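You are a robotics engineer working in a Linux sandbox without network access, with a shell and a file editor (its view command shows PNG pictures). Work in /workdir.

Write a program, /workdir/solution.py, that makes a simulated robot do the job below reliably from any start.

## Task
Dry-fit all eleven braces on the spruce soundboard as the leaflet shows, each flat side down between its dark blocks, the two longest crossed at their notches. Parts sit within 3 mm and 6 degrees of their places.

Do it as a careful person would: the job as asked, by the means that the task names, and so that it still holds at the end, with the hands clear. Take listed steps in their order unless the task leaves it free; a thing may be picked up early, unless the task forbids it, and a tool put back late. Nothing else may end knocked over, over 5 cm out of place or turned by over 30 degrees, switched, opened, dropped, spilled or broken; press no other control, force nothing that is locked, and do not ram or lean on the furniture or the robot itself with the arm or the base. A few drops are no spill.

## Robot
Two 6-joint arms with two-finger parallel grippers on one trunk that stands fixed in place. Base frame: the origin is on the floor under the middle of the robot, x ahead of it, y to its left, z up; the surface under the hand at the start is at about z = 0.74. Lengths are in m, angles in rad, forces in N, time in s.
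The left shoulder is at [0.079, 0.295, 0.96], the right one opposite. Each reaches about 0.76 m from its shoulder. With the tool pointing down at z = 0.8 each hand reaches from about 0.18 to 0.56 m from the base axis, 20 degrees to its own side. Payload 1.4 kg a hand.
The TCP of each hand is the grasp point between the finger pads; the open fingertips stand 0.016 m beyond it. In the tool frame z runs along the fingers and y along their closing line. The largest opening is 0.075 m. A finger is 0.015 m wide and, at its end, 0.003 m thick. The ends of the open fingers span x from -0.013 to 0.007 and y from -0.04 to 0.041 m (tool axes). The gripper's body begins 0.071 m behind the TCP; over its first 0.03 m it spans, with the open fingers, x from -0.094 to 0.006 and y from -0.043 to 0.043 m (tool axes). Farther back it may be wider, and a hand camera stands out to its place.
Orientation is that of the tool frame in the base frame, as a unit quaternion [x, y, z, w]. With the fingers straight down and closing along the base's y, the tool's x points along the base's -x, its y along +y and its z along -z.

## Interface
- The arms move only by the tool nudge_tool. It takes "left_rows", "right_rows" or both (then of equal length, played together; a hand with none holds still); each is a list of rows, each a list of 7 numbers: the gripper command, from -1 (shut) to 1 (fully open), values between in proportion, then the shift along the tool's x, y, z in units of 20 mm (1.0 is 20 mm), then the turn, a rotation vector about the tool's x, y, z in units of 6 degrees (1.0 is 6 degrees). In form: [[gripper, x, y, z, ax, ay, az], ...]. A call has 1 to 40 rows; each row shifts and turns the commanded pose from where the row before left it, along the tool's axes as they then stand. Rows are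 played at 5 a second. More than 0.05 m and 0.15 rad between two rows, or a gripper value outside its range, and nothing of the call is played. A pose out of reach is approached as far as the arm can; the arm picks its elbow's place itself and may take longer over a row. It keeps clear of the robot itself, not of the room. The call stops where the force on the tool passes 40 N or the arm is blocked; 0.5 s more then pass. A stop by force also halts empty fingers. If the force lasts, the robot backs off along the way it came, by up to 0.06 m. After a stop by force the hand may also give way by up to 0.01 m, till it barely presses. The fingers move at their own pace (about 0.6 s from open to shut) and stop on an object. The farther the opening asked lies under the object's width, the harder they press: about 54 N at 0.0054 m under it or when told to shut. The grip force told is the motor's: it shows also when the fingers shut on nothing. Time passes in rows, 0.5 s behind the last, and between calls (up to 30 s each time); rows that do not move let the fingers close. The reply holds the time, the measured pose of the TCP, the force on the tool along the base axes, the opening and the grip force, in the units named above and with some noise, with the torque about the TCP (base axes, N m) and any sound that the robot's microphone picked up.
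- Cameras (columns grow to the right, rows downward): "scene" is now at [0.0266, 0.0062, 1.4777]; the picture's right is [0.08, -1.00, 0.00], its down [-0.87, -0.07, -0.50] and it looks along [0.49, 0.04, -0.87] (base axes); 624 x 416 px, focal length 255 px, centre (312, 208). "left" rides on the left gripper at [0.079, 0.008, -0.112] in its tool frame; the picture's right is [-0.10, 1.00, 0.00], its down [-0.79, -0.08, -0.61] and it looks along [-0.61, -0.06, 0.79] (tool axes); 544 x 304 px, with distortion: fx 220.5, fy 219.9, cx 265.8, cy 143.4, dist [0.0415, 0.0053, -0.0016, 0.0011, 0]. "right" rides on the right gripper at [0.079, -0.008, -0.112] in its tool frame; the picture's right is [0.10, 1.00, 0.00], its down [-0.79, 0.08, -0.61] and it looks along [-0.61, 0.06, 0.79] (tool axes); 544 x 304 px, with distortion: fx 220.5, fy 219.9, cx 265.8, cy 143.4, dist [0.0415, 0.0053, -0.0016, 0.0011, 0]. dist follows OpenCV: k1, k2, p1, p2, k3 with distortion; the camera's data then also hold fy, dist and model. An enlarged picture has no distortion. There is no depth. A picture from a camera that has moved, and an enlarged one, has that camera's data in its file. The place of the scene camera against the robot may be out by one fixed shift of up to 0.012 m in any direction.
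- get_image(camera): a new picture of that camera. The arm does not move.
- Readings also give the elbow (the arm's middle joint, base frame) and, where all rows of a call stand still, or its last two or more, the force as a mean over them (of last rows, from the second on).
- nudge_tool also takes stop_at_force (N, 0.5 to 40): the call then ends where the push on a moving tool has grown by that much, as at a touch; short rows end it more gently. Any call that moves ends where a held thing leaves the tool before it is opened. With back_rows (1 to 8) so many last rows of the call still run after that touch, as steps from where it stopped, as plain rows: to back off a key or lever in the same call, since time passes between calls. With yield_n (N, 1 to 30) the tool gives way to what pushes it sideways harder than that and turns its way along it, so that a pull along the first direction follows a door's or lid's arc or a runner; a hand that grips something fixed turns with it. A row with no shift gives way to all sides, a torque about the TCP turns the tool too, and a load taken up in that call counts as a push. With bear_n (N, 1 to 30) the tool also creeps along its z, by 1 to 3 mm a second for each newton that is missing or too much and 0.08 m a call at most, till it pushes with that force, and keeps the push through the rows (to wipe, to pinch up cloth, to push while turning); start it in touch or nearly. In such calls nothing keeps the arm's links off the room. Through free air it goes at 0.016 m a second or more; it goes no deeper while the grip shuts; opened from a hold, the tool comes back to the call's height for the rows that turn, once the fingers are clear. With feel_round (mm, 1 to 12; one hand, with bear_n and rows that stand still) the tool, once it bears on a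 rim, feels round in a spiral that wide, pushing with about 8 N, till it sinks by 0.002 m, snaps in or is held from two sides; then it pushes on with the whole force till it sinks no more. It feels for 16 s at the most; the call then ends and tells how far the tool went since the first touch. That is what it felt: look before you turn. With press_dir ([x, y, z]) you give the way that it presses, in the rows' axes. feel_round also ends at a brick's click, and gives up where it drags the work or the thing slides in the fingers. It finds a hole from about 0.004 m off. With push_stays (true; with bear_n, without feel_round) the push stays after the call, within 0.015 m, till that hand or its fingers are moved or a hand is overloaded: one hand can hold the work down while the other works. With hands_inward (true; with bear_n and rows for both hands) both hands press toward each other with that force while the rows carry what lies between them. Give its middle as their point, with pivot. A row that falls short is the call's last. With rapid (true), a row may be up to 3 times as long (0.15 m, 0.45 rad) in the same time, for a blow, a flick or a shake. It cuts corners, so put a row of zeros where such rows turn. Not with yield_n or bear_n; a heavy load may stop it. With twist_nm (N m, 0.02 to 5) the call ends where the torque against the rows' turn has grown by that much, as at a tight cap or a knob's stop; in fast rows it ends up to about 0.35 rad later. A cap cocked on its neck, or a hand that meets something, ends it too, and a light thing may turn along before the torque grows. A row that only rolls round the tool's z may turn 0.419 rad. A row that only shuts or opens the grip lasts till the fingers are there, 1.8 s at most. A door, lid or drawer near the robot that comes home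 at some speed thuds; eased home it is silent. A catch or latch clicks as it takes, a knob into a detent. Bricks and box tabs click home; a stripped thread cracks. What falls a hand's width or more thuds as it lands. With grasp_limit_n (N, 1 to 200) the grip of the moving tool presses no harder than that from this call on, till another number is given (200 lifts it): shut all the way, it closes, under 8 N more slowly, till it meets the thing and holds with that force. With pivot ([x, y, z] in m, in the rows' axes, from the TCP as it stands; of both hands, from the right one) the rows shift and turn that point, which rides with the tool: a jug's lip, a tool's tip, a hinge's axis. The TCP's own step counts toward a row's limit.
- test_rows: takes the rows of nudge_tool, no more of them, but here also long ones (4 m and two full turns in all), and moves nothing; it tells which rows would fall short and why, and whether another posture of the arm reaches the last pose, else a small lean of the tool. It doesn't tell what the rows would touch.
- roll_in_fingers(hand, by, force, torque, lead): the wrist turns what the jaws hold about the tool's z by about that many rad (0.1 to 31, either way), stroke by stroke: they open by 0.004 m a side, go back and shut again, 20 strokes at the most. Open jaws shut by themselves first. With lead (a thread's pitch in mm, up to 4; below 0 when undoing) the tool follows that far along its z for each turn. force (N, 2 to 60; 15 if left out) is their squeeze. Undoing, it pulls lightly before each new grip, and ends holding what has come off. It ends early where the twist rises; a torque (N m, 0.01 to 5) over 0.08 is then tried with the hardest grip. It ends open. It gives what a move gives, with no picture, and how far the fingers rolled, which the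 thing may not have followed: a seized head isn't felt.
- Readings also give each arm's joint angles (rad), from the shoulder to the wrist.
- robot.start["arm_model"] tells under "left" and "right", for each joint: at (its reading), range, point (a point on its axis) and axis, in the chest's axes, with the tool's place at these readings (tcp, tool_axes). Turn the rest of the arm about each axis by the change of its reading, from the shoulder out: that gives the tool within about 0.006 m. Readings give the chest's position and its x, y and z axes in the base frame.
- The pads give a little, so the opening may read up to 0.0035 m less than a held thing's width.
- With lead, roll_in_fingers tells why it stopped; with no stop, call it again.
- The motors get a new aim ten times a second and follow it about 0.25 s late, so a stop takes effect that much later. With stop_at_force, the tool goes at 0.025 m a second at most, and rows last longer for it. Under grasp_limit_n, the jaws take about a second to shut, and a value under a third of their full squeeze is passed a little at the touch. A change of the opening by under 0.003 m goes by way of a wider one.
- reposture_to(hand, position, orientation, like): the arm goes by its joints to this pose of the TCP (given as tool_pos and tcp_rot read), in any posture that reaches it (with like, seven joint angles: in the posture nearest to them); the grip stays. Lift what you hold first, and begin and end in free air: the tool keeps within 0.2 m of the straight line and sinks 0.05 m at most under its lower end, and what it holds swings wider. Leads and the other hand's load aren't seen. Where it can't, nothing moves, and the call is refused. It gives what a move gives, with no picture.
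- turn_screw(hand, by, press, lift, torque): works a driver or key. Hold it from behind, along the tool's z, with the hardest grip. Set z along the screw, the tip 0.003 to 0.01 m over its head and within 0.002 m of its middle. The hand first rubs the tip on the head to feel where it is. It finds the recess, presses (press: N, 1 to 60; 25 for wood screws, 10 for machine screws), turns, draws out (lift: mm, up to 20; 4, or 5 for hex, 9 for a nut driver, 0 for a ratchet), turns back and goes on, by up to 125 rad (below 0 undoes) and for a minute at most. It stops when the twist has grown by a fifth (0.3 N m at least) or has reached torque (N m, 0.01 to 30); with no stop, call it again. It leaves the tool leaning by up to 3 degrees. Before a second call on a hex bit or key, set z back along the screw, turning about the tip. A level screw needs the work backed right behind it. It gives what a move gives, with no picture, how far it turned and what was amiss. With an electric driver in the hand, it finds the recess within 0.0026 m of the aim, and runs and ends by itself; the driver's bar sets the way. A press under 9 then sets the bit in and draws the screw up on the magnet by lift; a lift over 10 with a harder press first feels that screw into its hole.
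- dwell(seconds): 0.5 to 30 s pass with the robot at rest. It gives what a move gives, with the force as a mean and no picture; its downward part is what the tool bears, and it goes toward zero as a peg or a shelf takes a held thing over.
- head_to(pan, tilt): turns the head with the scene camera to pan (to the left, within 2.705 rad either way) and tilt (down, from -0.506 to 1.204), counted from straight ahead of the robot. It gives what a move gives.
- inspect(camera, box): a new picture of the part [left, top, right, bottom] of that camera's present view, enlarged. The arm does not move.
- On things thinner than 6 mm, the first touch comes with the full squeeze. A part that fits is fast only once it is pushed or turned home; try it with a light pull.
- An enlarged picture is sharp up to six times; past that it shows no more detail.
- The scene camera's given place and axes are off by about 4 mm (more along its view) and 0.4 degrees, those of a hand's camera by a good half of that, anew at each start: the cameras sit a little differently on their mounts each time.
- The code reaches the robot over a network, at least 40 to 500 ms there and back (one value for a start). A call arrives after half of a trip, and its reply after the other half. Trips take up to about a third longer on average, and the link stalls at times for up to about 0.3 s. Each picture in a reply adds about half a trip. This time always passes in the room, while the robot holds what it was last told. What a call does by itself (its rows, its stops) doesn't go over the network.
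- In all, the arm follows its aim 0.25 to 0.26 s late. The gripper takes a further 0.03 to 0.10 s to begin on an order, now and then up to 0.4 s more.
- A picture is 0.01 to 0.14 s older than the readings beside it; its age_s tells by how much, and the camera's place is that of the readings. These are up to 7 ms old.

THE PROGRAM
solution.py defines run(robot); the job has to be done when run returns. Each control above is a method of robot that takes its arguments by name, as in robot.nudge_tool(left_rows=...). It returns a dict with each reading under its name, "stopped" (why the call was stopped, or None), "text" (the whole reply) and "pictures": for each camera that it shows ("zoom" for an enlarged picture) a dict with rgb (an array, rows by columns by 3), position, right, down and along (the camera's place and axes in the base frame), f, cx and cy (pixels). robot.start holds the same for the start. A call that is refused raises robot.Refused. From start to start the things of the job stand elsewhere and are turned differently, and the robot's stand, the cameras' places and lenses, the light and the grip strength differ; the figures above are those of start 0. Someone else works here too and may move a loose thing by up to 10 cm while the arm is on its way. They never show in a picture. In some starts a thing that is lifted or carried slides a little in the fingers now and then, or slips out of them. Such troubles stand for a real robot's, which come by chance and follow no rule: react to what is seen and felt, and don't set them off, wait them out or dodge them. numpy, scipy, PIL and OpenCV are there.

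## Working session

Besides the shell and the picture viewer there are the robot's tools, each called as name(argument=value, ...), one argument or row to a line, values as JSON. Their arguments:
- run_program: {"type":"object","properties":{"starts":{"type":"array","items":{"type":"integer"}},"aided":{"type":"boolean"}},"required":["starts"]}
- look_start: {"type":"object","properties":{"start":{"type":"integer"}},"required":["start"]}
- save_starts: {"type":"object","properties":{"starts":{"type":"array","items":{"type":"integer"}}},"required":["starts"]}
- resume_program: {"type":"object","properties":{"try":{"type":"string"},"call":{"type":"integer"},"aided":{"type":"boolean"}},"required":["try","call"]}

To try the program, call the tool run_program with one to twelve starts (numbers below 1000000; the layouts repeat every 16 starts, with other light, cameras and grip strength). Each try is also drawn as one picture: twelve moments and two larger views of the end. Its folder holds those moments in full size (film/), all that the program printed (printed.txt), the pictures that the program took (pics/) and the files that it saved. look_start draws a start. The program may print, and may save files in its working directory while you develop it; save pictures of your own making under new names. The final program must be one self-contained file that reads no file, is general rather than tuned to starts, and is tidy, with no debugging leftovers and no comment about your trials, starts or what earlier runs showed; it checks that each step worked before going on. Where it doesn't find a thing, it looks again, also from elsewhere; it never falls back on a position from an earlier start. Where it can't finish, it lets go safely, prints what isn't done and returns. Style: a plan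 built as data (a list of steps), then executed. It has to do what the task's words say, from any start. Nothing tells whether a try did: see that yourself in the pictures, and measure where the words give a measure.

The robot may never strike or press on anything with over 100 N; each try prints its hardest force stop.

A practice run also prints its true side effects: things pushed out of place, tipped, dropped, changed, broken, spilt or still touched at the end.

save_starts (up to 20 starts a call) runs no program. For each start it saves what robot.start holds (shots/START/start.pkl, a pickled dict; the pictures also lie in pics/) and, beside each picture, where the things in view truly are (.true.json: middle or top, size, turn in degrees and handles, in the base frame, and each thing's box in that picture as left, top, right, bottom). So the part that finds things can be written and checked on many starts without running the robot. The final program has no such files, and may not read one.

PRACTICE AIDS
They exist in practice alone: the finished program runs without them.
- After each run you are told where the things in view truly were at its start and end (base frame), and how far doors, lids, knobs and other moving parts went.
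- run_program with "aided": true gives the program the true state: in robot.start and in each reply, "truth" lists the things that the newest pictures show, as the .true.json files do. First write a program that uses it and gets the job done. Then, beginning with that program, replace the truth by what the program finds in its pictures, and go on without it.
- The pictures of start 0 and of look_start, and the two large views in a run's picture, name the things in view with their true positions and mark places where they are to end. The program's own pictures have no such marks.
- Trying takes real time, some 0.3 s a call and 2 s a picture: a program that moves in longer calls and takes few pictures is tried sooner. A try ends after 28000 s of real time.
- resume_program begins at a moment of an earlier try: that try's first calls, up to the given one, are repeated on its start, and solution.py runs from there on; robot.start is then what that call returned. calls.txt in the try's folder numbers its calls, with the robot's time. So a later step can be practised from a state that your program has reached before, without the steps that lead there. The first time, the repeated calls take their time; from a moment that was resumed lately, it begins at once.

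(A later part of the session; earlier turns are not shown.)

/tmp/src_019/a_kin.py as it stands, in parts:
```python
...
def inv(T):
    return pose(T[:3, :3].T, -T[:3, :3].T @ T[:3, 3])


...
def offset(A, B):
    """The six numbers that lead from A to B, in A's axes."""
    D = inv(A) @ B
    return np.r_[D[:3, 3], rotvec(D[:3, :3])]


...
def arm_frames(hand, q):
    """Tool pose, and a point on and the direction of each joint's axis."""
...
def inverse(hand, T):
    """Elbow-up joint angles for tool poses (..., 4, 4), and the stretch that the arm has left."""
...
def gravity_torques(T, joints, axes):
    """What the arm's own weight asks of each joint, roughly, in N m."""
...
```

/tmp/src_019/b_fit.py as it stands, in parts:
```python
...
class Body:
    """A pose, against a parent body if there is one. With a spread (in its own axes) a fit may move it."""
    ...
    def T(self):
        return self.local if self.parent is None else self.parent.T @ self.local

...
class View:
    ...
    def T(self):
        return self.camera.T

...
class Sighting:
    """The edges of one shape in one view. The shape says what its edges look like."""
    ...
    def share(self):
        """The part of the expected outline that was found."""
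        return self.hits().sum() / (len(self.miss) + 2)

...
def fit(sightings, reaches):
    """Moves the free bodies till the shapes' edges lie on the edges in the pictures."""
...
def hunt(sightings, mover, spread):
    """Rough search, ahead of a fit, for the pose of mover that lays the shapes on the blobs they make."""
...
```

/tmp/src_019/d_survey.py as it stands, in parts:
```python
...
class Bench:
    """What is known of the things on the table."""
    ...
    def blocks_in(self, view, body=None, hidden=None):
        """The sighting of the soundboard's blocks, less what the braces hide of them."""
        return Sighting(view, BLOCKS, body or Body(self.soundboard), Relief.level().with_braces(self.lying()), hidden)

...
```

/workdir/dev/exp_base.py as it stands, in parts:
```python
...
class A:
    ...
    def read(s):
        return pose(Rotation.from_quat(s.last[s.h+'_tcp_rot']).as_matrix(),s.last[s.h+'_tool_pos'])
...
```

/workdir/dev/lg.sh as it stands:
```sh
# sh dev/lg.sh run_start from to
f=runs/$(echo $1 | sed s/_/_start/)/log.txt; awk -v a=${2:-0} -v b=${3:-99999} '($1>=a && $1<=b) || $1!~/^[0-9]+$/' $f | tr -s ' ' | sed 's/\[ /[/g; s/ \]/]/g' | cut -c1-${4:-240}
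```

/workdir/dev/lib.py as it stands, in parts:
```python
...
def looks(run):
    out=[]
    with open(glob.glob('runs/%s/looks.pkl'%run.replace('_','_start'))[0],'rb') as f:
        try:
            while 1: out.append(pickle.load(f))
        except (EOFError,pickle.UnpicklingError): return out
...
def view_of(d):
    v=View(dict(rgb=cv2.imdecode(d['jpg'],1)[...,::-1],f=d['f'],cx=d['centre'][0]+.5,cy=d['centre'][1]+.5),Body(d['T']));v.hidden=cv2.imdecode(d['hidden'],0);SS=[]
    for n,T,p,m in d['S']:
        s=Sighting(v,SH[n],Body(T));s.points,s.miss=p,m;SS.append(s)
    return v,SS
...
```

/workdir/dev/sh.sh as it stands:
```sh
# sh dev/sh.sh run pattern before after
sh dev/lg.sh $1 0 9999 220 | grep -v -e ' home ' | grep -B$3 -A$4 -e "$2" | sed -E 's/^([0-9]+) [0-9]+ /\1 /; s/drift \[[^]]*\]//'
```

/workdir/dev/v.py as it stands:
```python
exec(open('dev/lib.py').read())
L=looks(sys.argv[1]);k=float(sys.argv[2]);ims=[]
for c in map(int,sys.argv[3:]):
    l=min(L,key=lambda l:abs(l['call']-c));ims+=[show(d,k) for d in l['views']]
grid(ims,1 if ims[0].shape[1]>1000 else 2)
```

View /workdir/dev/a.png

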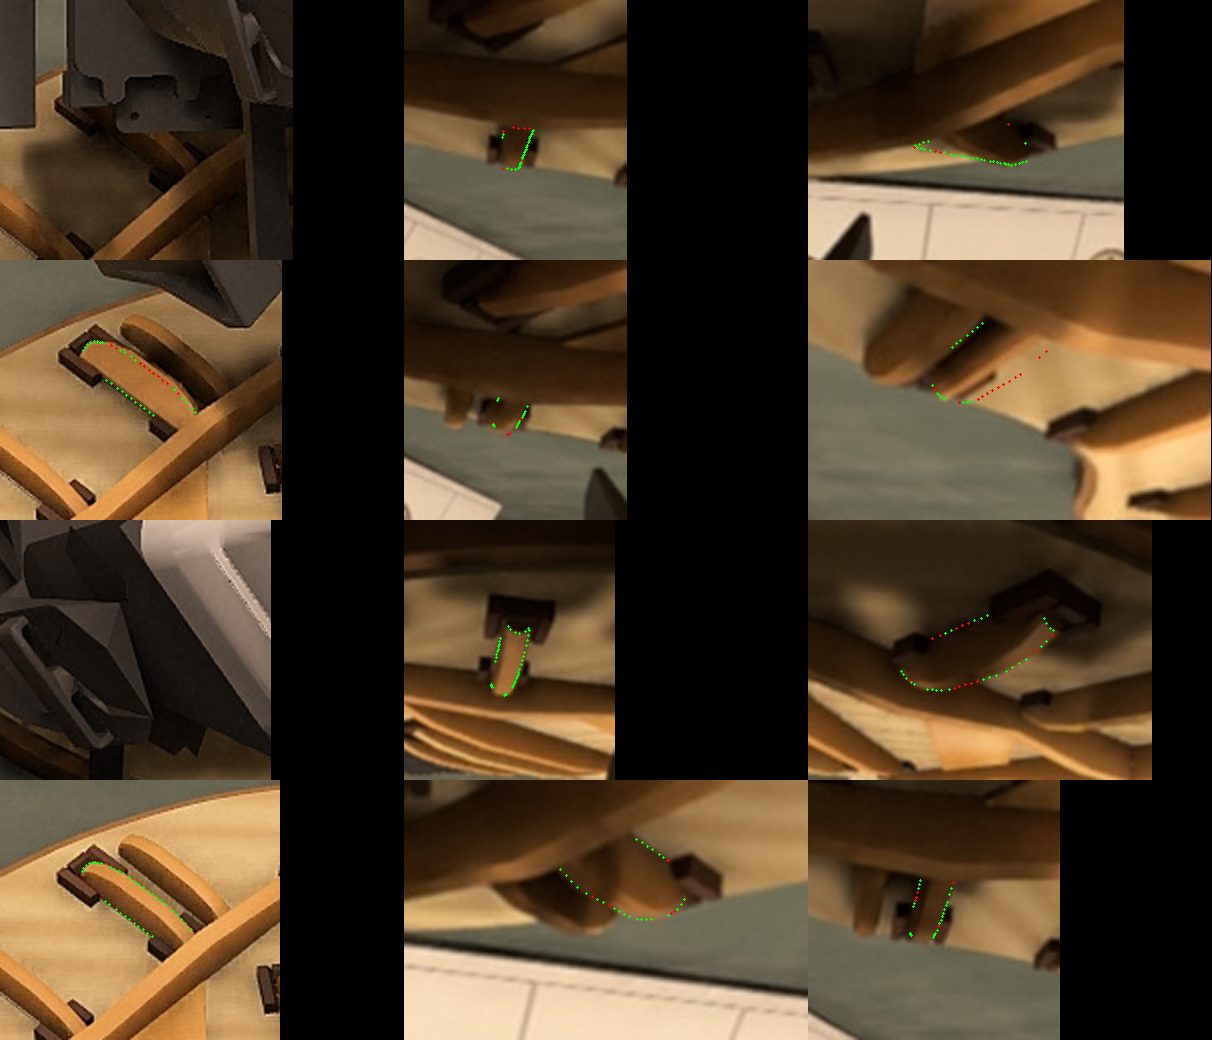

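```bash
cd /workdir && cat src/b_fit.py; cat dev/t21.py
```

```text
# ---------------------------------------------------------------- fitting shapes to pictures

class Body:
    """A pose, against a parent body if there is one. With a spread (in its own axes) a fit may move it."""

    def __init__(self, local, spread=None, parent=None):
        self.prior, self.local, self.parent = local.copy(), local.copy(), parent
        self.information = None if spread is None else np.diag(1 / np.square(spread))
        self.covariance = None if spread is None else np.diag(np.square(spread))

    @property
    def T(self):
        return self.local if self.parent is None else self.parent.T @ self.local

    def as_fitted(self):
        """A new body whose prior is what the last fit left of this one."""
        body = Body(self.T)
        body.information = np.linalg.inv(self.covariance)
        return body

    def undo_fit(self):
        self.local, self.covariance = self.prior.copy(), np.linalg.inv(self.information)

    def free_links(self):
        above = [] if self.parent is None else self.parent.free_links()
        return above if self.information is None else above + [self]


class View:
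    """An undistorted picture, taken by the body camera."""

    def __init__(self, picture, camera):
        self.rgb = np.asarray(picture["rgb"]).astype(np.float32)
        self.f = picture["f"]
        self.centre = np.array([picture["cx"], picture["cy"]]) - 0.5
        self.camera = camera
        self.hidden = np.zeros(self.rgb.shape[:2], np.uint8)
        self.aligned = True  # False where the soundboard's blocks belie the camera's pose.

    @property
    def T(self):
        return self.camera.T

    def taken_by(self, camera):
        view = copy.copy(self)
        view.camera = camera
        return view

    def project(self, points):
        X = apply(inv(self.T), points)
        return self.f * X[..., :2] / np.maximum(X[..., 2:], 1e-3) + self.centre, X[..., 2]

    def rays(self, pixels):
        xy = (np.asarray(pixels, float) - self.centre) / self.f
        return np.concatenate([xy, np.ones_like(xy[..., :1])], -1) @ self.T[:3, :3].T

    def on_level(self, pixels, z):
        rays, eye = self.rays(pixels), self.T[:3, 3]
        return eye + rays * (z - eye[2]) / rays[..., 2:]

    def inside(self, pixels, margin=0.0):
        size = np.array(self.rgb.shape[1::-1]) - 1
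        return ((pixels >= margin) & (pixels <= size - margin)).all(-1)

    def sample(self, pixels, image=None):
        pixels = pixels.astype(np.float32)
        return cv2.remap(self.rgb if image is None else image, pixels[..., 0], pixels[..., 1],
                         cv2.INTER_LINEAR, borderMode=cv2.BORDER_REPLICATE)

    def paint(self, solids, grow=0):
        """Mask of convex solids, each given by its corners."""
        mask = np.zeros(self.rgb.shape[:2], np.uint8)
        to_camera, near = inv(self.T), 0.012
        for corners in solids:
            X = apply(to_camera, corners)
            front, back = X[X[:, 2] >= near], X[X[:, 2] < near]
            if not len(front):
                continue
            if len(back):
                part = (near - front[:, None, 2:]) / (back[None, :, 2:] - front[:, None, 2:])
                front = np.vstack([front, (front[:, None] + part * (back - front[:, None])).reshape(-1, 3)])
            pixels = self.f * front[:, :2] / front[:, 2:] + self.centre
            cv2.fillConvexPoly(mask, cv2.convexHull(np.round(pixels * 4).astype(np.int32)), 1, shift=2)
        return grown(mask, grow)


def grown(mask, by):
    if by < 1:
        return mask
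    return cv2.dilate(mask, cv2.getStructuringElement(cv2.MORPH_ELLIPSE, (2 * int(by) + 1,) * 2))


def lookup(mask, pixels):
    columns = np.clip(np.round(pixels[..., 0]), 0, mask.shape[1] - 1).astype(int)
    rows = np.clip(np.round(pixels[..., 1]), 0, mask.shape[0] - 1).astype(int)
    return mask[rows, columns]


def loft_edges(sections, spacing):
    """Points along the edges of a solid through convex sections: place, direction, both face normals."""
    following = np.roll(sections, -1, 1)
    faces = unit(np.cross(following[1:] - sections[:-1], sections[1:] - following[:-1]))
    cap = np.tile(unit(np.cross(*(sections[0, 1:3] - sections[0, 0]))), (1, sections.shape[1], 1))
    faces = np.concatenate([-cap, faces, cap])
    edges = []

    def add(a, b, one, other):
        length = np.linalg.norm(b - a)
        if length > 0.001 and one @ other < 0.93:
            count = max(round(length / spacing), min(4, round(length / 0.0016)), 1)
            parts = (np.arange(count) + 0.75) / (count + 0.5)
            edges.extend([a + part * (b - a), (b - a) / length, one, other] for part in parts)

    for i, j in np.ndindex(sections.shape[:2]):
        add(sections[i, j], following[i, j], faces[i, j], faces[i + 1, j])
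        if i:
            add(sections[i - 1, j], sections[i, j], faces[i, j], faces[i, j - 1])
    return np.array(edges)


def prism(outline, length):
    """The two sections of an anticlockwise (y, z) outline drawn out along x."""
    return np.array([[[end * length / 2, y, z] for y, z in outline] for end in (-1, 1)])


def moved_edges(T, edges):
    out = edges @ T[:3, :3].T
    out[:, 0] += T[:3, 3]
    return out


class Shape:
    """Something that can be fitted to pictures: convex solids, and weighted points along their edges."""
    SMEAR = (-1, 0, 1)  # Pixels along an edge over which its colours are averaged.

    def __init__(self, solids, edges):
        self.solids, self.edges, self.weights = solids, edges, np.ones(len(edges))

    def shows(self, faces, facing):
        """Which edges to look for, given their faces' normals and how many of the two face the camera."""
        return facing == 1


class Sighting:
    """The edges of one shape in one view. The shape says what its edges look like."""
    CHOICES = 3

    def __init__(self, view, shape, body, relief=None, hidden=None):
        self.view, self.shape, self.body, self.relief = view, shape, body, relief
        self.hidden = view.hidden if hidden is None else hidden
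        self.points = np.zeros((0, 3))
        self.miss = np.zeros(0)
        self.in_frame = 0

    def visible(self):
        """The edge points that should show: index, pixel, outward normal, whether lit and whether on a crease."""
        view, T, eye = self.view, self.body.T, self.view.T[:3, 3]
        edges = moved_edges(T, self.shape.edges)
        pixels, depth = view.project(edges[:, 0])
        facing = (edges[:, 2:] * (eye - edges[:, :1])).sum(2) > 0
        order = np.argsort(-3 * facing - edges[:, 2:, 2], axis=1)
        faces = np.take_along_axis(edges[:, 2:], order[..., None], 1)
        shows = self.shape.shows(faces, facing.sum(1))
        index = np.flatnonzero(shows & (depth > 0.02) & view.inside(pixels, 3))
        P, D, pixels, faces, crease = edges[index, 0], edges[index, 1], pixels[index], faces[index], facing[index].all(1)
        outward = faces[:, 1] + np.where(crease, -1, 1)[:, None] * faces[:, 0]
        across = np.cross(D, eye - P)
        normals = unit((across @ view.T[:3, :3])[:, :2]) * np.sign((across * outward).sum(1))[:, None]
        own = view.paint([apply(T, solid) for solid in self.shape.solids])
        keep = (lookup(own, pixels + 1.8 * normals) + lookup(own, pixels + 3 * normals) == 0) | crease
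        self.in_frame = keep.sum()
        for along in (-2, 0, 2):
            keep &= lookup(self.hidden, pixels + along * normals) == 0
        if self.relief is not None:
            keep &= ~self.relief.hides(P, eye)
        return index[keep], pixels[keep], normals[keep], faces[keep, 0, 2] > 0.5, crease[keep]

    def search(self, reach):
        """Finds, across each edge point, the likeliest edges within reach (pixels)."""
        index, pixels, self.normals, lit, crease = self.visible()
        self.points, self.weights = self.shape.edges[index, 0], self.shape.weights[index]
        if not len(pixels):
            return
        along = np.arange(-math.ceil(reach) - 2, math.ceil(reach) + 2.1, 0.5)
        tangents = self.normals[:, ::-1] * [1, -1]
        lines = pixels[:, None] + along[:, None] * self.normals[:, None]
        colours = np.mean([self.view.sample(lines + k * tangents[:, None]) for k in self.shape.SMEAR], 0)
        strength = self.shape.edge_strength(colours, lit[:, None], crease[:, None])
        before, middle, after = strength[:, :-2], strength[:, 1:-1], strength[:, 2:]
        peaks = np.where((middle >= before) & (middle > after), middle, 0)
        best = np.argsort(-peaks, 1)[:, :self.CHOICES]
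        before, middle, after, peaks = (np.take_along_axis(a, best, 1) for a in (before, middle, after, peaks))
        fine = np.clip(0.5 * (before - after) / np.minimum(before - 2 * middle + after, -1e-6), -0.5, 0.5)
        self.found = (pixels * self.normals).sum(1)[:, None] + along[4] + 0.5 * (best + fine)
        self.trust = np.clip(peaks, 0, 1) * np.sqrt(np.maximum(peaks, 0) / np.maximum(peaks[:, :1], 1e-6))

    def equations(self, scale):
        """Misses in pixels, their weights, the points in the world and the misses' gradients there."""
        X = apply(self.body.T, self.points)
        pixels, depth = self.view.project(X)
        misses = (pixels * self.normals).sum(1)[:, None] - self.found
        weights = self.trust / (1 + (misses / scale) ** 2) ** 2
        rows, best = np.arange(len(X)), weights.argmax(1)
        self.miss = np.where(self.trust[rows, best] > 0.15, misses[rows, best], np.inf)
        slant = -((pixels - self.view.centre) * self.normals).sum(1, keepdims=True)
        gradient = np.hstack([self.view.f * self.normals, slant]) / depth[:, None]
        return misses[rows, best], weights[rows, best] * self.weights, X, gradient @ self.view.T[:3, :3].T

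    def hits(self, within=1.0):
        return np.abs(self.miss) < within

    def share(self):
        """The part of the expected outline that was found."""
        return self.hits().sum() / (len(self.miss) + 2)

    def belied(self):
        """Whether a good stretch of the outline should show, and does not."""
        return len(self.miss) > 25 and self.hits(1.5).mean() < 0.5


def fit(sightings, reaches):
    """Moves the free bodies till the shapes' edges lie on the edges in the pictures."""
    bodies = list(dict.fromkeys(b for s in sightings for b in s.body.free_links() + s.view.camera.free_links()))
    place = {b: slice(6 * i, 6 * i + 6) for i, b in enumerate(bodies)}
    size = 6 * len(bodies)
    for reach in reaches:
        for s in sightings:
            s.search(reach)
        for scale in (0.7 * reach, 0.5 * reach, 0.4 * reach):
            H, g = np.zeros((size, size)), np.zeros(size)
            for b in bodies:
                H[place[b], place[b]] += b.information
                g[place[b]] += b.information @ offset(b.local, b.prior)
            for s in sightings:
                if not len(s.points):
                    s.miss = np.zeros(0)
                    continue
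                miss, weight, X, gradient = s.equations(scale)
                J = np.zeros((len(X), size))
                for mover, sign in ((s.body, 1), (s.view.camera, -1)):
                    for b in mover.free_links():
                        local = gradient @ b.T[:3, :3]
                        J[:, place[b]] += sign * np.hstack([local, np.cross(apply(inv(b.T), X), local)])
                weight = weight / max(1.0, scale) ** 2
                H += J.T @ (J * weight[:, None])
                g -= J.T @ (weight * miss)
            change = np.linalg.solve(H, g)
            for b in bodies:
                b.local = b.local @ motion(change[place[b]])
    covariance = np.linalg.inv(H)
    for b in bodies:
        b.covariance = covariance[place[b], place[b]]


def hunt(sightings, mover, spread):
    """Rough search, ahead of a fit, for the pose of mover that lays the shapes on the blobs they make."""
    random, spread = np.random.default_rng(0), np.asarray(spread)
    tries = random.normal(size=(4000, 6))
    tries[0] = 0
    clues = [s.shape.blobs(s.view) * (s.hidden == 0) for s in sightings]
    for stage in range(7):
        turns = Rotation.from_rotvec(tries[:, 3:] * spread[3:]).as_matrix()
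        score = -0.002 * np.square(tries).sum(1)
        for s, clue in zip(sightings, clues):
            X = apply(inv(mover.T) @ s.body.T, s.shape.middles) @ turns.transpose(0, 2, 1)
            pixels, _ = s.view.project(apply(mover.T, X + (tries[:, :3] * spread[:3])[:, None]))
            score += (lookup(clue, pixels) * s.view.inside(pixels)).mean(1)
        best = tries[np.argsort(-score)[:25]]
        tries = np.vstack([best, np.repeat(best, 32, 0) + random.normal(size=(800, 6)) * 0.35 * 0.65 ** stage])
    change = motion(best[0] * spread)
    mover.local = mover.local @ (change if mover in sightings[0].body.free_links() else inv(change))


def blurred(image, sigma):
    return cv2.GaussianBlur(image.astype(np.float32), (0, 0), sigma)
__name__='x'
exec(open('dev/t20.py').read())
rng=np.random.default_rng(0);R=[]
for run in sys.argv[1:]:
    s=int(run.split('_')[1])
    for l in looks(run):
        if l['tag']!='examine': continue
        name,T=l['views'][0]['S'][0][:2];shape=SH[name]
        seat=min((x for sl in LEAFLET_ORDER if sl.shape is shape for x in sl.seats(l['board'])),key=lambda x:np.linalg.norm(offset(x,T)))
        if np.abs(ends(shape,T,seat)).max()>5: continue
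        b=bench_at(l,s);br=min((r for r in b.lying() if r.shape is shape),key=lambda r:np.linalg.norm(r.T[:3,3]-seat[:3,3]));rel=b.relief(br)
        V=[vw(d) for d in l['views']]
        def tr(body,reaches):
            S=[Sighting(v.taken_by(v.camera.as_fitted()),shape,body,rel) for v in V];fit(S,reaches);return likeness(S)
        free=max(tr(resting_body(shape,seat@shape.rolled(q),5*MM,3*MM),[8,5,3,2,2]) for q in range(4))
        tight=lambda T:tr(Body(T,[.6*MM,.25*MM,.1*MM,.02,.001,.5*MM/shape.length]),[3,2,2])
        wr=[]
        for e in(-1,1):
            piv=pose(None,-e*shape.length/2*EX)
            up=piv@pose(rot(-e*4.8*MM/shape.length*EY))@inv(piv)
            wr.append(tight(seat@inv(pose(None,e*2.6*MM*EX)@up)))
            wr.append(tight(seat@inv(piv@pose(rot(rng.choice([-1,1])*2.6*MM/shape.length*EZ))@inv(piv)@up)))
        R.append((shape.length*1e3,free-tight(seat),*(free-np.array(wr))))
pickle.dump(R,open('/tmp/R_%s.pkl'%sys.argv[1],'wb'))
```

```bash
cd /workdir && sh dev/lg.sh 019_11 660 730 150 | grep -v home | sed -E 's/^([0-9]+) [0-9]+ /\1 /; s/drift \[[^]]*\]//'; echo; sh dev/lg.sh 019_14 615 682 150 | grep -v home| sed -E 's/^([0-9]+) [0-9]+ /\1 /; s/drift \[[^]]*\]//'; echo; sh dev/sh.sh 019_11 SETBACK 3 3; sh dev/sh.sh 019_28 SETBACK 3 5; sh dev/sh.sh 019_7 SETBACK 3 3
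```

```text
 663 1335 examine 83%44,89%16,76%302 56/61 43/46 60/62 0.83 moved [-0.4 -0. 0.1 0.7 0.3] roll 1  TRUE d[3 9 0] t0(1)
 666 1346 close: off [-0.3 0.8 -1.4] gap 5.5 of 6.0 F 29.1
 668 1351 == INSERT
 672 1357 inhand 91%396,84%256,88%378 15/22 13/13 22/26 0.55 slid [-0.3 0.3 0.3 0.4 0.1] ends [1.6 3.4 4.2 52.1 52.5] TRUE d[3 8 0] t0(1)
 676 1363 inhand 89%281,80%172,87%373 18/25 14/16 7/12 0.46 slid [-1.6 -0.1 -0.1 -2.5 2.2] ends [-3.4 -1.7 -1.8 16.5 20.8] TRUE d[2 9 1] t1(5)
 677 1369 creep [0 0 0] ends [-0.5 -0.1 -0.2 2.6 2.5]
 678 1372 creep [0 0 2] ends [-0.2 0.8 0.9 2.5 2.4]
 679 1375 creep [0 -4 1] ends [-0.8 -2. -1.9 2.3 2.]
 680 1378 creep [0 -4 1] ends [-0.4 -2.3 -2.3 2.1 2.1]
 681 1381 creep [0 -4 1] ends [-0.1 -2.5 -2.4 2.8 2.9]
 682 1384 creep [0 -4 2] ends [-0.5 -3.3 -3.1 2.3 2.3]
 683 1387 creep [0 0 1] ends [-0.8 -0.4 -0.5 2. 1.9]
 684 1391 creep [0 4 1] ends [-0.9 -0.6 0.1 2.2 2.1]
 685 1394 creep [0 4 1] ends [-0.7 -0.3 0.4 2. 2.]
 686 1396 creep [0 4 1] ends [-0.6 -0.2 0.6 1.5 1.5]
 687 1399 creep [0 4 0] ends [-0.7 0.4 1.2 1.3 1.3]
 688 1403 creep [0 0 0] ends [-0.7 -0.4 -0.4 1.8 1.7]
 689 1407 creep [4 0 1] ends [-0.1 0.4 -0.7 2.3 1.9]
 690 1410 creep [4 0 1] ends [-0.2 1.3 0.1 2.3 1.4]
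 691 1413 creep [4 0 1] ends [0.2 1.1 -0.2 2.3 1.6]
 692 1416 creep [4 0 1] ends [0.6 0.7 -0.5 2.5 2.]
 693 1420 creep [0 0 1] ends [-0.7 0.3 0.3 2. 1.8]
 694 1423 creep [-4 0 1] ends [-1.6 -0.5 -0.5 1.2 1.9]
 695 1426 creep [-4 0 1] ends [-2.7 -0.1 -0.1 1.4 1.8]
 696 1428 creep [-4 0 1] ends [-3.8 -0.5 -0.4 0.7 0.9]
 697 1432 creep [0 0 0] ends [-2.6 0.6 0.6 1.7 1.3]
 698 1436 creep [0 -5 1] ends [-2.1 -1.2 -2.1 1.9 1.5]
 699 1438 creep [0 -5 1] ends [-1.7 -1.2 -2.2 1.8 1.6]
 700 1441 creep [0 -5 1] ends [-0.8 -1.6 -2.6 1.8 1.7]
 701 1444 creep [0 -5 1] ends [-0.6 -1.8 -2.7 1.5 1.6]
 702 1448 creep [0 0 1] ends [-0.9 -1.5 -1.6 1.3 1.4]
 703 1452 creep [0 5 0] ends [-2. 0.4 -0.2 1.6 1.5]
 704 1454 creep [0 5 1] ends [-2. 0.8 0.5 1.5 1.4]
 705 1457 creep [0 5 0] ends [-2. 1.1 0.7 1.4 1.4]
 706 1460 creep [0 5 0] ends [-1.8 1.5 1.2 1.5 1.5]
 707 1464 creep [0 0 1] ends [-1.6 -1.5 -1.7 2. 1.8]
 710 1464 inhand 90%236,83%143,85%311 14/19 11/12 18/29 0.39 slid [-0.8 -0.2 -0.2 0.1 0.] ends [-3. 0.3 0.3 1.8 1.5] TRUE d[1 9 1] t4(0)
 719 1476 examine 86%330,83%339,89%306 45/50 51/54 41/44 0.80 SEAT [0.1 -0.1 0.1 -0. -0.] roll -0  TRUE d[4 7 0] t0(0)
 730 1491 survey XXXXXXXXXXX board [0. -0. 0.1]

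 618 1269 examine 86%33,89%185,87%236 61/62 57/58 62/62 0.90 moved [-0.2 0.3 0.3 0.3 0.3] roll 1  TRUE d[7 1 0] t0(1)
 622 1282 close: off [0.9 -0.5 -0.7] gap 5.6 of 6.0 F 26.3
 624 1287 == INSERT
 628 1296 inhand 90%404,88%225,80%295 16/19 21/21 12/19 0.61 slid [-1.3 -0.1 -0.1 0.7 0.4] ends [1.9 1.5 1.7 51.4 50.6] TRUE d[5 2 1] t2(1)
 632 1301 inhand 79%288,86%167,81%277 19/19 21/21 0/0 0.54 slid [-0.2 -0.1 -0.1 0.3 0.2] ends [0.3 -1.1 -0.9 20.6 20.5] TRUE d[5 1 2] t1(0)
 633 1308 creep [0 0 0] ends [1.2 0.7 0.7 2.1 2.1]
 634 1311 creep [0 0 1] ends [-0.1 -0.2 -0.1 2. 2.]
 635 1314 creep [0 -4 1] ends [0.4 -0.5 -0.6 1.7 1.8]
 636 1317 creep [0 -4 1] ends [-0.5 -1.1 -1.1 1.7 1.9]
 637 1320 creep [0 -4 1] ends [0. -1.5 -1.4 1.6 1.8]
 638 1322 creep [0 -4 1] ends [0.8 -1.6 -1.5 1.7 1.9]
 639 1326 creep [0 0 1] ends [0.4 0. 0. 1.5 1.7]
 640 1330 creep [0 4 1] ends [-0.6 -0. 1.2 1.3 1.4]
 641 1332 creep [0 4 0] ends [0.2 0.3 1.7 1.4 1.6]
 642 1335 creep [0 4 0] ends [0.8 0. 1.3 1.4 1.5]
 643 1338 creep [0 4 0] ends [-1.3 0.3 1.6 1.4 1.6]
 644 1342 creep [0 0 0] ends [-0.7 0.4 0.5 1.7 2.]
 645 1346 creep [4 0 1] ends [-0.3 1. 0.5 1.5 1.8]
 646 1349 creep [4 0 1] ends [-0. 1.1 0.4 1.7 1.9]
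 647 1352 creep [4 0 1] ends [0.3 1. 0.3 1.5 1.6]
 648 1355 creep [4 0 1] ends [0.2 0.8 0.3 1.3 1.5]
 649 1359 creep [0 0 0] ends [1.1 0.2 0.1 1.8 1.8]
 650 1362 creep [-4 0 1] ends [-0.4 0.6 0. 1.5 1.7]
 651 1365 creep [-4 0 1] ends [-2.3 0.4 0.2 1.4 1.5]
 652 1368 creep [-4 0 0] ends [-2.6 0.3 0.2 1.7 1.6]
 653 1371 creep [-4 0 1] ends [-2.8 0.1 0. 1.7 1.6]
 654 1374 creep [0 0 1] ends [-1.8 0.5 0.7 1.5 1.6]
 655 1378 creep [0 -5 1] ends [-2.6 0.6 -0.3 1.9 2.]
 656 1381 creep [0 -5 1] ends [-1.1 -0.6 -1.5 1.5 1.8]
 657 1384 creep [0 -5 1] ends [-0.7 -0.7 -1.8 1.4 1.6]
 658 1387 creep [0 -5 0] ends [-1. -0.9 -1.8 1.5 1.7]
 659 1391 creep [0 0 1] ends [-1.2 0.3 0.3 1.2 1.4]
 662 1391 inhand 82%197,85%153,84%224 15/17 14/14 8/8 0.56 slid [-0. 0. 0. -0.5 -0.4] ends [-0.4 -0. -0.1 0.1 0.3] TRUE d[5 1 0] t0(0)
 671 1406 examine 86%345,84%122,86%351 13/13 52/54 38/46 0.77 SEAT [-0.1 -0. -0. -0. -0.] roll 0  TRUE d[5 1 0] t0(0)
 682 1420 survey XXXXXXXXXXX board [0. -0. 0.1]

 328 684 survey XXXXX...... board [-0. 0. 0.]
 328 684 == PICK medium tone bar R-0/44 q0 roll0 c1.0 [550.8 -539.4 745.9]
 333 702 examine 0%0,0%0,65%494 153/154 151/154 95/103 0.90 moved [0.1 0.3 1.4 0.4 1.4] roll 2  TRUE d[3 7 1] t6(5)
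 343 724 SETBACK something holds up the right hand
 358 738 survey XXXXX...... board [-0. -0. 0.]
 358 738 == PICK medium tone bar R+24/48 q0 roll0 c2.1 [549.9 -538.6 746.8]
 363 760 examine 0%0,0%0,69%493 152/154 144/150 83/84 0.87 moved [-0.1 0.5 0.2 0.2 -0.1] roll 1  TRUE d[3 7 1] t6(6)
 363 760 SETBACK the chosen grip on the medium tone bar does not fit
 367 763 == PICK medium tone bar R-4/27 q0 roll8 c0.7 [549.6 -538.4 746.9]
 372 781 examine 0%0,0%0,90%283 135/139 152/154 109/118 0.87 moved [-0. -0.1 0.1 0. 0.2] roll -1  TRUE d[2 7 1] t6(5)
 376 795 close: off [-0.5 -1.8 -2.1] gap 6.0 of 7.0 F 27.9
 601 1588 survey XXXXXXX.... board [0. -0. 0.]
 601 1588 == PICK long finger brace R+0/27 q0 roll0 c0.2 [333.9 0.6 740.]
 606 1611 examine 94%249,80%53,93%83 76/76 72/72 75/76 0.91 moved [0.1 -0.2 -0.1 0.5 0.1] roll -0  TRUE d[5 5 0] t0(0)
 611 1628 SETBACK the fingers did not get hold of the long finger brace
 611 1628 close: off [-1.1 -0.8 -0.9] gap 14.1 of 6.0 F 0.2
 626 1648 survey XXXXXXX.... board [0. 0. -0.]
 626 1648 == PICK long finger brace R+3/27 q0 roll0 c0.5 [356.4 79.7 740.]
 632 1674 examine 90%222,0%0,80%124 76/76 72/72 71/76 0.89 moved [-0.1 0.2 0.4 0.2 0.4] roll 0  TRUE d[4 6 0] t0(0)
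 637 1691 close: off [1.4 0.9 0.4] gap 5.4 of 6.0 F 26.2
 204 517 examine 94%532,97%622,91%545 265/275 194/219 219/271 0.71 SEAT [-0.2 -0.2 0. 0.1 -0.] roll 0  TRUE d[-5 3 0] t0(0)
 214 528 survey XX......... board [-0. -0. -0.1]
 214 528 == PICK flat neck graft R+0/27 q0 roll0 c0.6 [554.6 -441.8 740.3]
 219 549 SETBACK the flat neck graft does not lie where it was
 219 549 examine 0%0,75%383,32%343 135/138 127/135 0/119 0.51 moved [-2. 0.8 1.9 0.6 1.4] roll -1  TRUE d[-4 1 2] t0(1)
 233 562 survey XX......... board [-0. 0. 0.]
 233 562 == PICK flat neck graft R-3/27 q0 roll0 c0.7 [554.6 -441.8 740.3]
 238 587 SETBACK the flat neck graft does not lie where it was
 238 587 examine 0%0,0%0,46%291 136/138 130/138 0/120 0.52 moved [-0.3 0.4 0.9 1.1 1.3] roll 1  TRUE d[-2 2 2] t0(1)
 252 600 survey XX......... board [0. -0. -0.]
 252 600 == PICK flat neck graft R+3/37 q0 roll0 c0.7 [554.6 -441.8 740.3]
--
 476 1108 survey XXXXXX..... board [0. 0. 0.]
 476 1108 == NUDGE short tone bar [50.6 0.6 -17.4] [44.6 48.7 0.3] tilt 38
 481 1126 examine 0%0,0%0,0%0 113/115 106/118 74/81 0.86 moved [-0.5 -0.2 0.3 0.5 1.] roll 93  TRUE d[-7 4 4] t0(3)
 481 1126 SETBACK the short tone bar lies otherwise than it seemed
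 485 1131 == PICK short tone bar L-19/27 q0 roll16 c2.1 [640.5 495.2 743.6]
 490 1144 examine 0%0,0%0,75%159 69/70 106/111 88/110 0.86 moved [0.4 1.8 0.9 -2.5 -1.6] roll 1  TRUE d[-5 4 2] t0(3)
 497 1166 close: off [-2.2 0.7 -1.3] gap 6.0 of 7.0 F 25.2
```

```bash
cd /workdir && python3 dev/v.py 019_7 1.1 219 238; sh dev/lg.sh 019_7 252 275 200
```

```text
 252 600 survey XX......... board [0. -0. -0.]
 252 600 == PICK flat neck graft R+3/37 q0 roll0 c0.7 [554.6 -441.8 740.3]
 257 624 examine 0%0,81%137,78%456 135/138 137/138 91/100 0.89 moved [-0.3 -0.9 0.3 0.7 1.5] roll -1 drift [-3.9 0.7 -1.2] TRUE d[-1 2 2] t0(1)
 260 636 home 1 [-1.1 -1.2 -1.3] [-0.7 -1. -0.9]
 261 639 close: off [1.5 0.2 -0.] gap 14.0 of 15.0 F 21.8
 263 644 == PUT [335. 75. 740.]
 267 652 inhand 97%266,96%127,89%585 43/68 34/34 31/34 0.66 slid [-1.3 0.3 0.1 0.6 -0.9] ends [-5.3 0.3 0.2 67.2 64.4] TRUE d[-4 3 1] t2(2)
 269 663 creep [0 0 3] ends [0. 1.1 1.2 4.8 4.8]
 270 666 creep [0 0 0] ends [-2.2 0.7 0.3 0.9 -0.5]
```

View /workdir/dev/a.png

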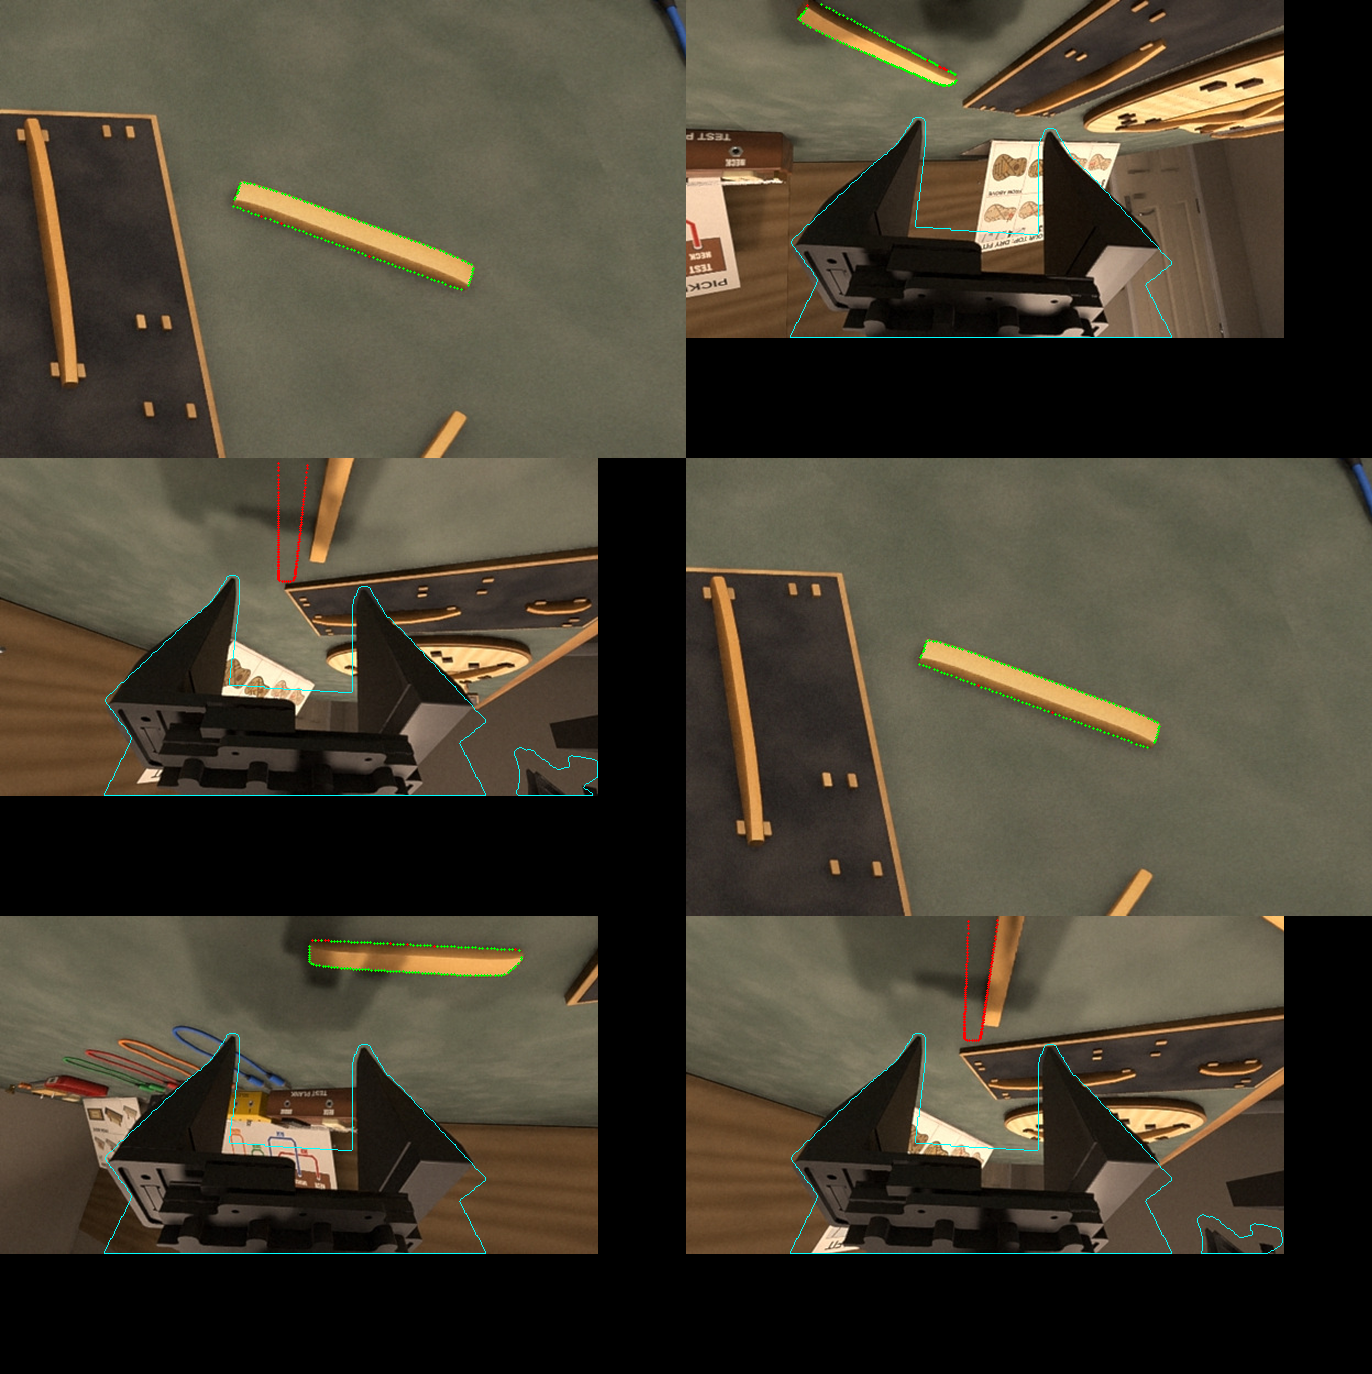

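```bash
cd /workdir && cat > /tmp/t.py <<'E'
exec(open('dev/lib.py').read())
L=looks('019_7')
for c in(219,238,257):
    l=[x for x in L if x['call']==c][0];d=l['views'][2];T,hold,mount,gap=l['arms']['right']
    print(c,offset(T@mount,d['prior'])*1e3,offset(d['prior'],d['T'])*1e3,np.sqrt(np.diag(np.linalg.inv(d['info'])))*1e3, inverse('right',T)[0])
    v,SS=view_of(d);S=SS[0];v.camera=Body(d['prior'],[.01,.01,.01,.05,.05,.05]);b=Bench();b.soundboard=l['board']
    for r,T_ in zip(b.braces,l['braces']): r.T=T_
    S=Sighting(v,S.shape,Body(l['views'][0]['S'][0][1]));B=b.blocks_in(v)
    hunt([S,B],v.camera,[.004,.004,.004,.03,.03,.03]);fit([S,B],[8,5,3,2,2]);print('   ',S.share(),B.share(),offset(T@mount,v.T)*1e3, 'joints',(inverse('right',v.T@inv(mount))[0]-inverse('right',T)[0])*1e3, gravity_torques(*arm_frames('right',inverse('right',T)[0])))
m=[x for x in L if x['tag']=='survey'][-1]['models']['right'];print((m[0]*1e3).reshape(6,6));print(np.sqrt(np.diag(m[1])).reshape(6,6)*1e3)
E
python3 /tmp/t.py; grep calib runs/019_start7/log.txt
```

```text
219 [ 0.  0.  0.  0.  0.  0.] [ 0.  0.  0. -0. -0.  0.] [ 1.19  1.59  1.51  4.43  3.78  4.4 ] [-0.37  1.1   0.83  1.19  0.47  1.42]
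    0.8113207547169812 0.9366666666666666 [-13.36  19.41  -7.5   -4.12 -43.24 -92.39] joints [  1.7  -45.57   7.17 -64.55  -0.85  -1.88] [ 0.   12.67  5.1   0.04 -0.21  0.  ]
238 [ 0.  0.  0.  0.  0.  0.] [ 0.  0.  0.  0.  0. -0.] [ 1.18  1.54  1.32  4.17  3.57  4.34] [-0.36  1.09  0.85  1.17  0.45  1.43]
    0.9545454545454546 0.890728476821192 [ -7.8   14.58  -7.22  -0.53 -27.93 -59.44] joints [ -0.27 -37.94   9.49 -36.42  -1.98   1.72] [ 0.   12.64  5.11  0.05 -0.21  0.  ]
257 [-0.62  0.14 -0.25  0.17  0.75 -0.42] [ 0.62 -0.13  0.25 -0.17 -0.75  0.42] [ 0.78  0.95  0.93  1.86  1.42  1.6 ] [-0.4   1.04  0.92  1.11  0.63  1.48]
    0.9696969696969697 0.7879464285714286 [ 0.37  0.27 -0.08  0.97 -0.56  0.72] joints [ 0.22 -1.87  2.81 -1.1  -0.98 -1.18] [ 0.   12.48  5.14  0.1  -0.28 -0.  ]
[[-20.4    6.52   1.66   3.42 -10.02   4.55]
 [  4.55   0.31   2.99 -71.96 -28.56  48.12]
 [  0.     0.48  -0.2    5.18   9.95   0.02]
 [ -3.4   -0.23  -0.95  -1.39  -0.76  -0.9 ]
 [  0.     0.     0.     1.05   1.21   3.12]
 [ -2.46  -0.22  -2.11  -0.63  -2.11  -1.03]]
[[ 0.45  0.46  1.2   1.62  2.16  7.08]
 [ 7.08  4.63  3.55  3.21  1.17  4.06]
 [ 0.1   0.19  0.62  0.92  1.96  5.  ]
 [ 0.41  0.57  0.5   0.67  0.5   0.75]
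 [ 0.1   0.1   0.1   0.62  0.88  1.83]
 [ 0.52  0.38  0.37  0.75  2.46  3.12]]
  51  109 calib left 12 [ 0.5  0.3  0.5  1.7  1.7  0.9]
  86  208 calib right 11 [ 0.3  0.4  0.4  0.7  1.   2. ]
```

```bash
cd /workdir && sed -n 213,222p runs/019_start7/calls.txt | cut -c1-200; sed -n 60,209p src/a_kin.py
```

```text
213 531.4 s inspect
214 531.8 s inspect
215 535.6 s inspect
216 542.5 s nudge_tool
217 542.8 s inspect
218 548.7 s nudge_tool
219 549.0 s inspect
220 550.9 s nudge_tool
221 551.9 s reposture_to
222 552.9 s nudge_tool

def shifted(T, by):
    return pose(T[:3, :3], T[:3, 3] + by)


def between(A, B, part):
    turn = rot(part * rotvec(A[:3, :3].T @ B[:3, :3]))
    return pose(A[:3, :3] @ turn, A[:3, 3] + part * (B[:3, 3] - A[:3, 3]))


def orthonormal(matrix):
    u, _, vt = np.linalg.svd(matrix)
    return u @ vt


def unit(v):
    return v / np.maximum(np.linalg.norm(v, axis=-1, keepdims=True), 1e-12)


def wrap(angle):
    return (angle + math.pi) % (2 * math.pi) - math.pi


def yaw_of(T):
    return math.atan2(T[1, 0], T[0, 0])


def tool_turn(heading, pitch=0.0, roll=0.0):
    """Fingers down, the camera looking toward heading; pitch swings the tips that way."""
    return rot(heading * EZ) @ rot(roll * EX) @ rot(-pitch * EY) @ np.diag([-1.0, 1.0, -1.0])


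# ---------------------------------------------------------------- kinematics

SHOULDER_AT = np.array([0.06, 0.30, 0.96])
SHOULDER_OUT, UPPER_ARM, FOREARM, WRIST_DROP = 0.02, 0.264, (0.245, 0.06), 0.074
WRIST_IN_TOOL = np.array([-0.044, 0.0, -0.1663])
JOINT_LOW = np.array([-2.58, -1.535, 0.035, -1.535, -1.535, -2.059])
JOINT_HIGH = np.array([2.58, 2.059, 3.054, 1.535, 1.535, 2.059])
FULL_STRETCH = UPPER_ARM + math.hypot(*FOREARM)


def arm_frames(hand, q):
    """Tool pose, and a point on and the direction of each joint's axis."""
    R, p = np.eye(3), SHOULDER_AT * [1, SIDE[hand], 1]
    links = ((EZ, (SHOULDER_OUT, 0, 0)), (EY, (0, 0, UPPER_ARM)), (EY, (FOREARM[0], 0, FOREARM[1])),
             (EY, (0, 0, -WRIST_DROP)), (EX, (0, 0, 0)), (EZ, WRIST_IN_TOOL))
    points, axes = [], []
    for (axis, link), angle in zip(links, q - np.array([0, 0, 1, 1, 0, 0]) * math.pi / 2):
        points.append(p)
        axes.append(R @ axis)
        R = R @ rot(axis * angle)
        p = p + R @ link
    return pose(R * [-1, 1, -1], p), np.array(points), np.array(axes)


def forward(hand, q):
    return arm_frames(hand, q)[0]


def inverse(hand, T):
    """Elbow-up joint angles for tool poses (..., 4, 4), and the stretch that the arm has left."""
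    R = T[..., :3, :3]
    w = T[..., :3, 3] + R @ WRIST_IN_TOOL - SHOULDER_AT * [1, SIDE[hand], 1]
    swing = np.arctan2(w[..., 1], w[..., 0])
    out = np.stack([np.cos(swing), np.sin(swing), 0 * swing], -1)
    across = np.stack([-np.sin(swing), np.cos(swing), 0 * swing], -1)
    x, y, z = R[..., 0], R[..., 1], R[..., 2]
    lean = np.arcsin(np.clip((z * across).sum(-1), -1, 1))
    nod = np.arctan2(-(z * out).sum(-1), -z[..., 2])
    spin = np.arctan2(-(x * across).sum(-1), (y * across).sum(-1))
    r = np.hypot(w[..., 0], w[..., 1]) - SHOULDER_OUT + WRIST_DROP * np.sin(nod)
    h = w[..., 2] + WRIST_DROP * np.cos(nod)
    d, fore = np.hypot(r, h), math.hypot(*FOREARM)
    bend = np.arccos(np.clip((d * d - UPPER_ARM ** 2 - fore ** 2) / (2 * UPPER_ARM * fore), -1, 0.99))
    lift = np.arctan2(r, h) - np.arctan2(fore * np.sin(bend), UPPER_ARM + fore * np.cos(bend))
    elbow = bend + math.atan2(FOREARM[1], FOREARM[0])
    return np.stack([swing, lift, elbow, nod - lift - elbow + math.pi, lean, spin], -1), FULL_STRETCH - d


def joint_room(q):
    return np.minimum(q - JOINT_LOW, JOINT_HIGH - q).min(-1)


def joints_as_read(hand, q):
    s = SIDE[hand]
    return [-s * q[0], q[1], 0.0, q[2], q[3], math.pi / 2 + s * q[4], s * q[5]]


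# ---------------------------------------------------------------- the robot's bulk

FINGER = np.array([  # Outline of a pad in the tool's x and z, and the finger's thickness there.
    (0.007, -0.068, 0.024), (0.007, -0.030, 0.012), (0.007, -0.014, 0.006), (0.007, 0.0, 0.004),
    (0.007, 0.0135, 0.003), (0.005, 0.0155, 0.003), (-0.005, 0.0155, 0.003), (-0.007, 0.0135, 0.003),
    (-0.018, 0.0, 0.004), (-0.029, -0.014, 0.006), (-0.042, -0.030, 0.012), (-0.094, -0.062, 0.024)])
PAD = np.insert(FINGER[:, :2], 1, 0, axis=1)
PAD_POINT = np.array([0, 0, 0.010])  # Where the pads bear on a brace, in the tool's axes.
FINGERTIP = PAD[:, 2].max() * EZ


def box(low, high):
    return np.array([[x, y, z] for x in (low[0], high[0]) for y in (low[1], high[1]) for z in (low[2], high[2])])


def finger_solids(gap):
    """Both fingers as convex slices, in the tool's axes."""
    return [np.array([[x, side * (gap / 2 + outer * thick), z] for x, z, thick in FINGER[[i, i + 1, -2 - i, -1 - i]]
                      for outer in (0, 1)]) for i in range(len(FINGER) // 2 - 1) for side in (-1, 1)]


PALM = box((-0.096, -0.047, -0.135), (0.008, 0.047, -0.062))
HAND_CAMERA = apply(pose(rot(-0.66 * EY), (0.09, 0, -0.126)), box((-0.014, -0.022, -0.013), (0.014, 0.022, 0.013)))
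CAMERA_STALK = np.vstack([box((0, -0.016, -0.12), (0.008, 0.016, -0.085)), HAND_CAMERA[:4]])
WRIST = box((-0.079, -0.035, -0.2), (-0.009, 0.035, -0.135))
HAND_SOLIDS = [PALM, HAND_CAMERA, CAMERA_STALK, WRIST]


def off_trunk(poses):
    """For tool poses: how much nearer to the trunk's upper front edge the robot would let the hand come."""
    balls, radii = np.array([HAND_CAMERA.mean(0), (-0.036, 0, -0.09), (0, 0, 0)]), (0.010, 0.079, 0.037)
    centres = balls @ np.swapaxes(poses[..., :3, :3], -1, -2) + poses[..., None, :3, 3]
    return (np.linalg.norm(np.maximum(centres[..., ::2] - (0.157, 0.866), 0), axis=-1) - radii).min(-1)


def limb_solids(hand, q):
    """Upper arm, elbow, forearm and the wrist's motors as boxes in the base frame."""
    _, joints, axes = arm_frames(hand, q)
    knee = joints[2] + rot(axes[1] * (q[1] + q[2] - math.pi / 2)) @ EZ * FOREARM[1]
    chain, half, solids = [joints[1], joints[2], knee, joints[3], joints[4], joints[4] + 0.06 * axes[4]], 0.037, []
    for a, b in zip(chain, chain[1:]):
        along = unit(b - a)
        frame = pose(np.column_stack([along, axes[1], np.cross(along, axes[1])]), a)
        solids.append(apply(frame, box((-half, -half, -half), (np.linalg.norm(b - a) + half, half, half))))
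    return solids


def filled(solids, count=3):
    """Points on and in convex solids: along the lines between their corners."""
    points = [np.linspace(a, b, count) for solid in solids for i, a in enumerate(solid) for b in solid[:i]]
    return np.unique(np.round(np.vstack(points), 4), axis=0)


def gravity_torques(T, joints, axes):
    """What the arm's own weight asks of each joint, roughly, in N m."""
    centres = np.array([(joints[1] + joints[2]) / 2, (joints[2] + joints[3]) / 2, joints[4], joints[4],
                        apply(T, (-0.04, 0, -0.09))])
    weights = 9.81 * np.array([1.47, 0.98, 0.47, 0.4, 0.7])
    carried = np.arange(5) >= np.arange(6)[:, None] - 1
    levers = ((centres - joints[:, None]) * (weights * carried)[..., None]).sum(1)
    return (np.cross(levers, -EZ) * axes).sum(1)
```

```bash
cd /workdir && cat > solution.py <<'E'
import pickle
def run(robot):
    out=[]
    def p(r): print(r['time'],r['right_tool_pos'],r['right_tcp_rot'],r['right_joint angles'],r['right_ft_force'],r['chest position'],r['chest axes'])
    print(robot.start['text'][-700:])
    p(robot.start)
    for i in range(4):
        r=robot.inspect(camera='right',box=[0,0,544,304]);p(r);z=r['pictures']['zoom'];print({k:v for k,v in z.items() if k!='rgb'});out.append(z)
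        if i: robot.dwell(seconds=1)
    pickle.dump(out,open('z.pkl','wb'))
E
```

```text
(no output)
```

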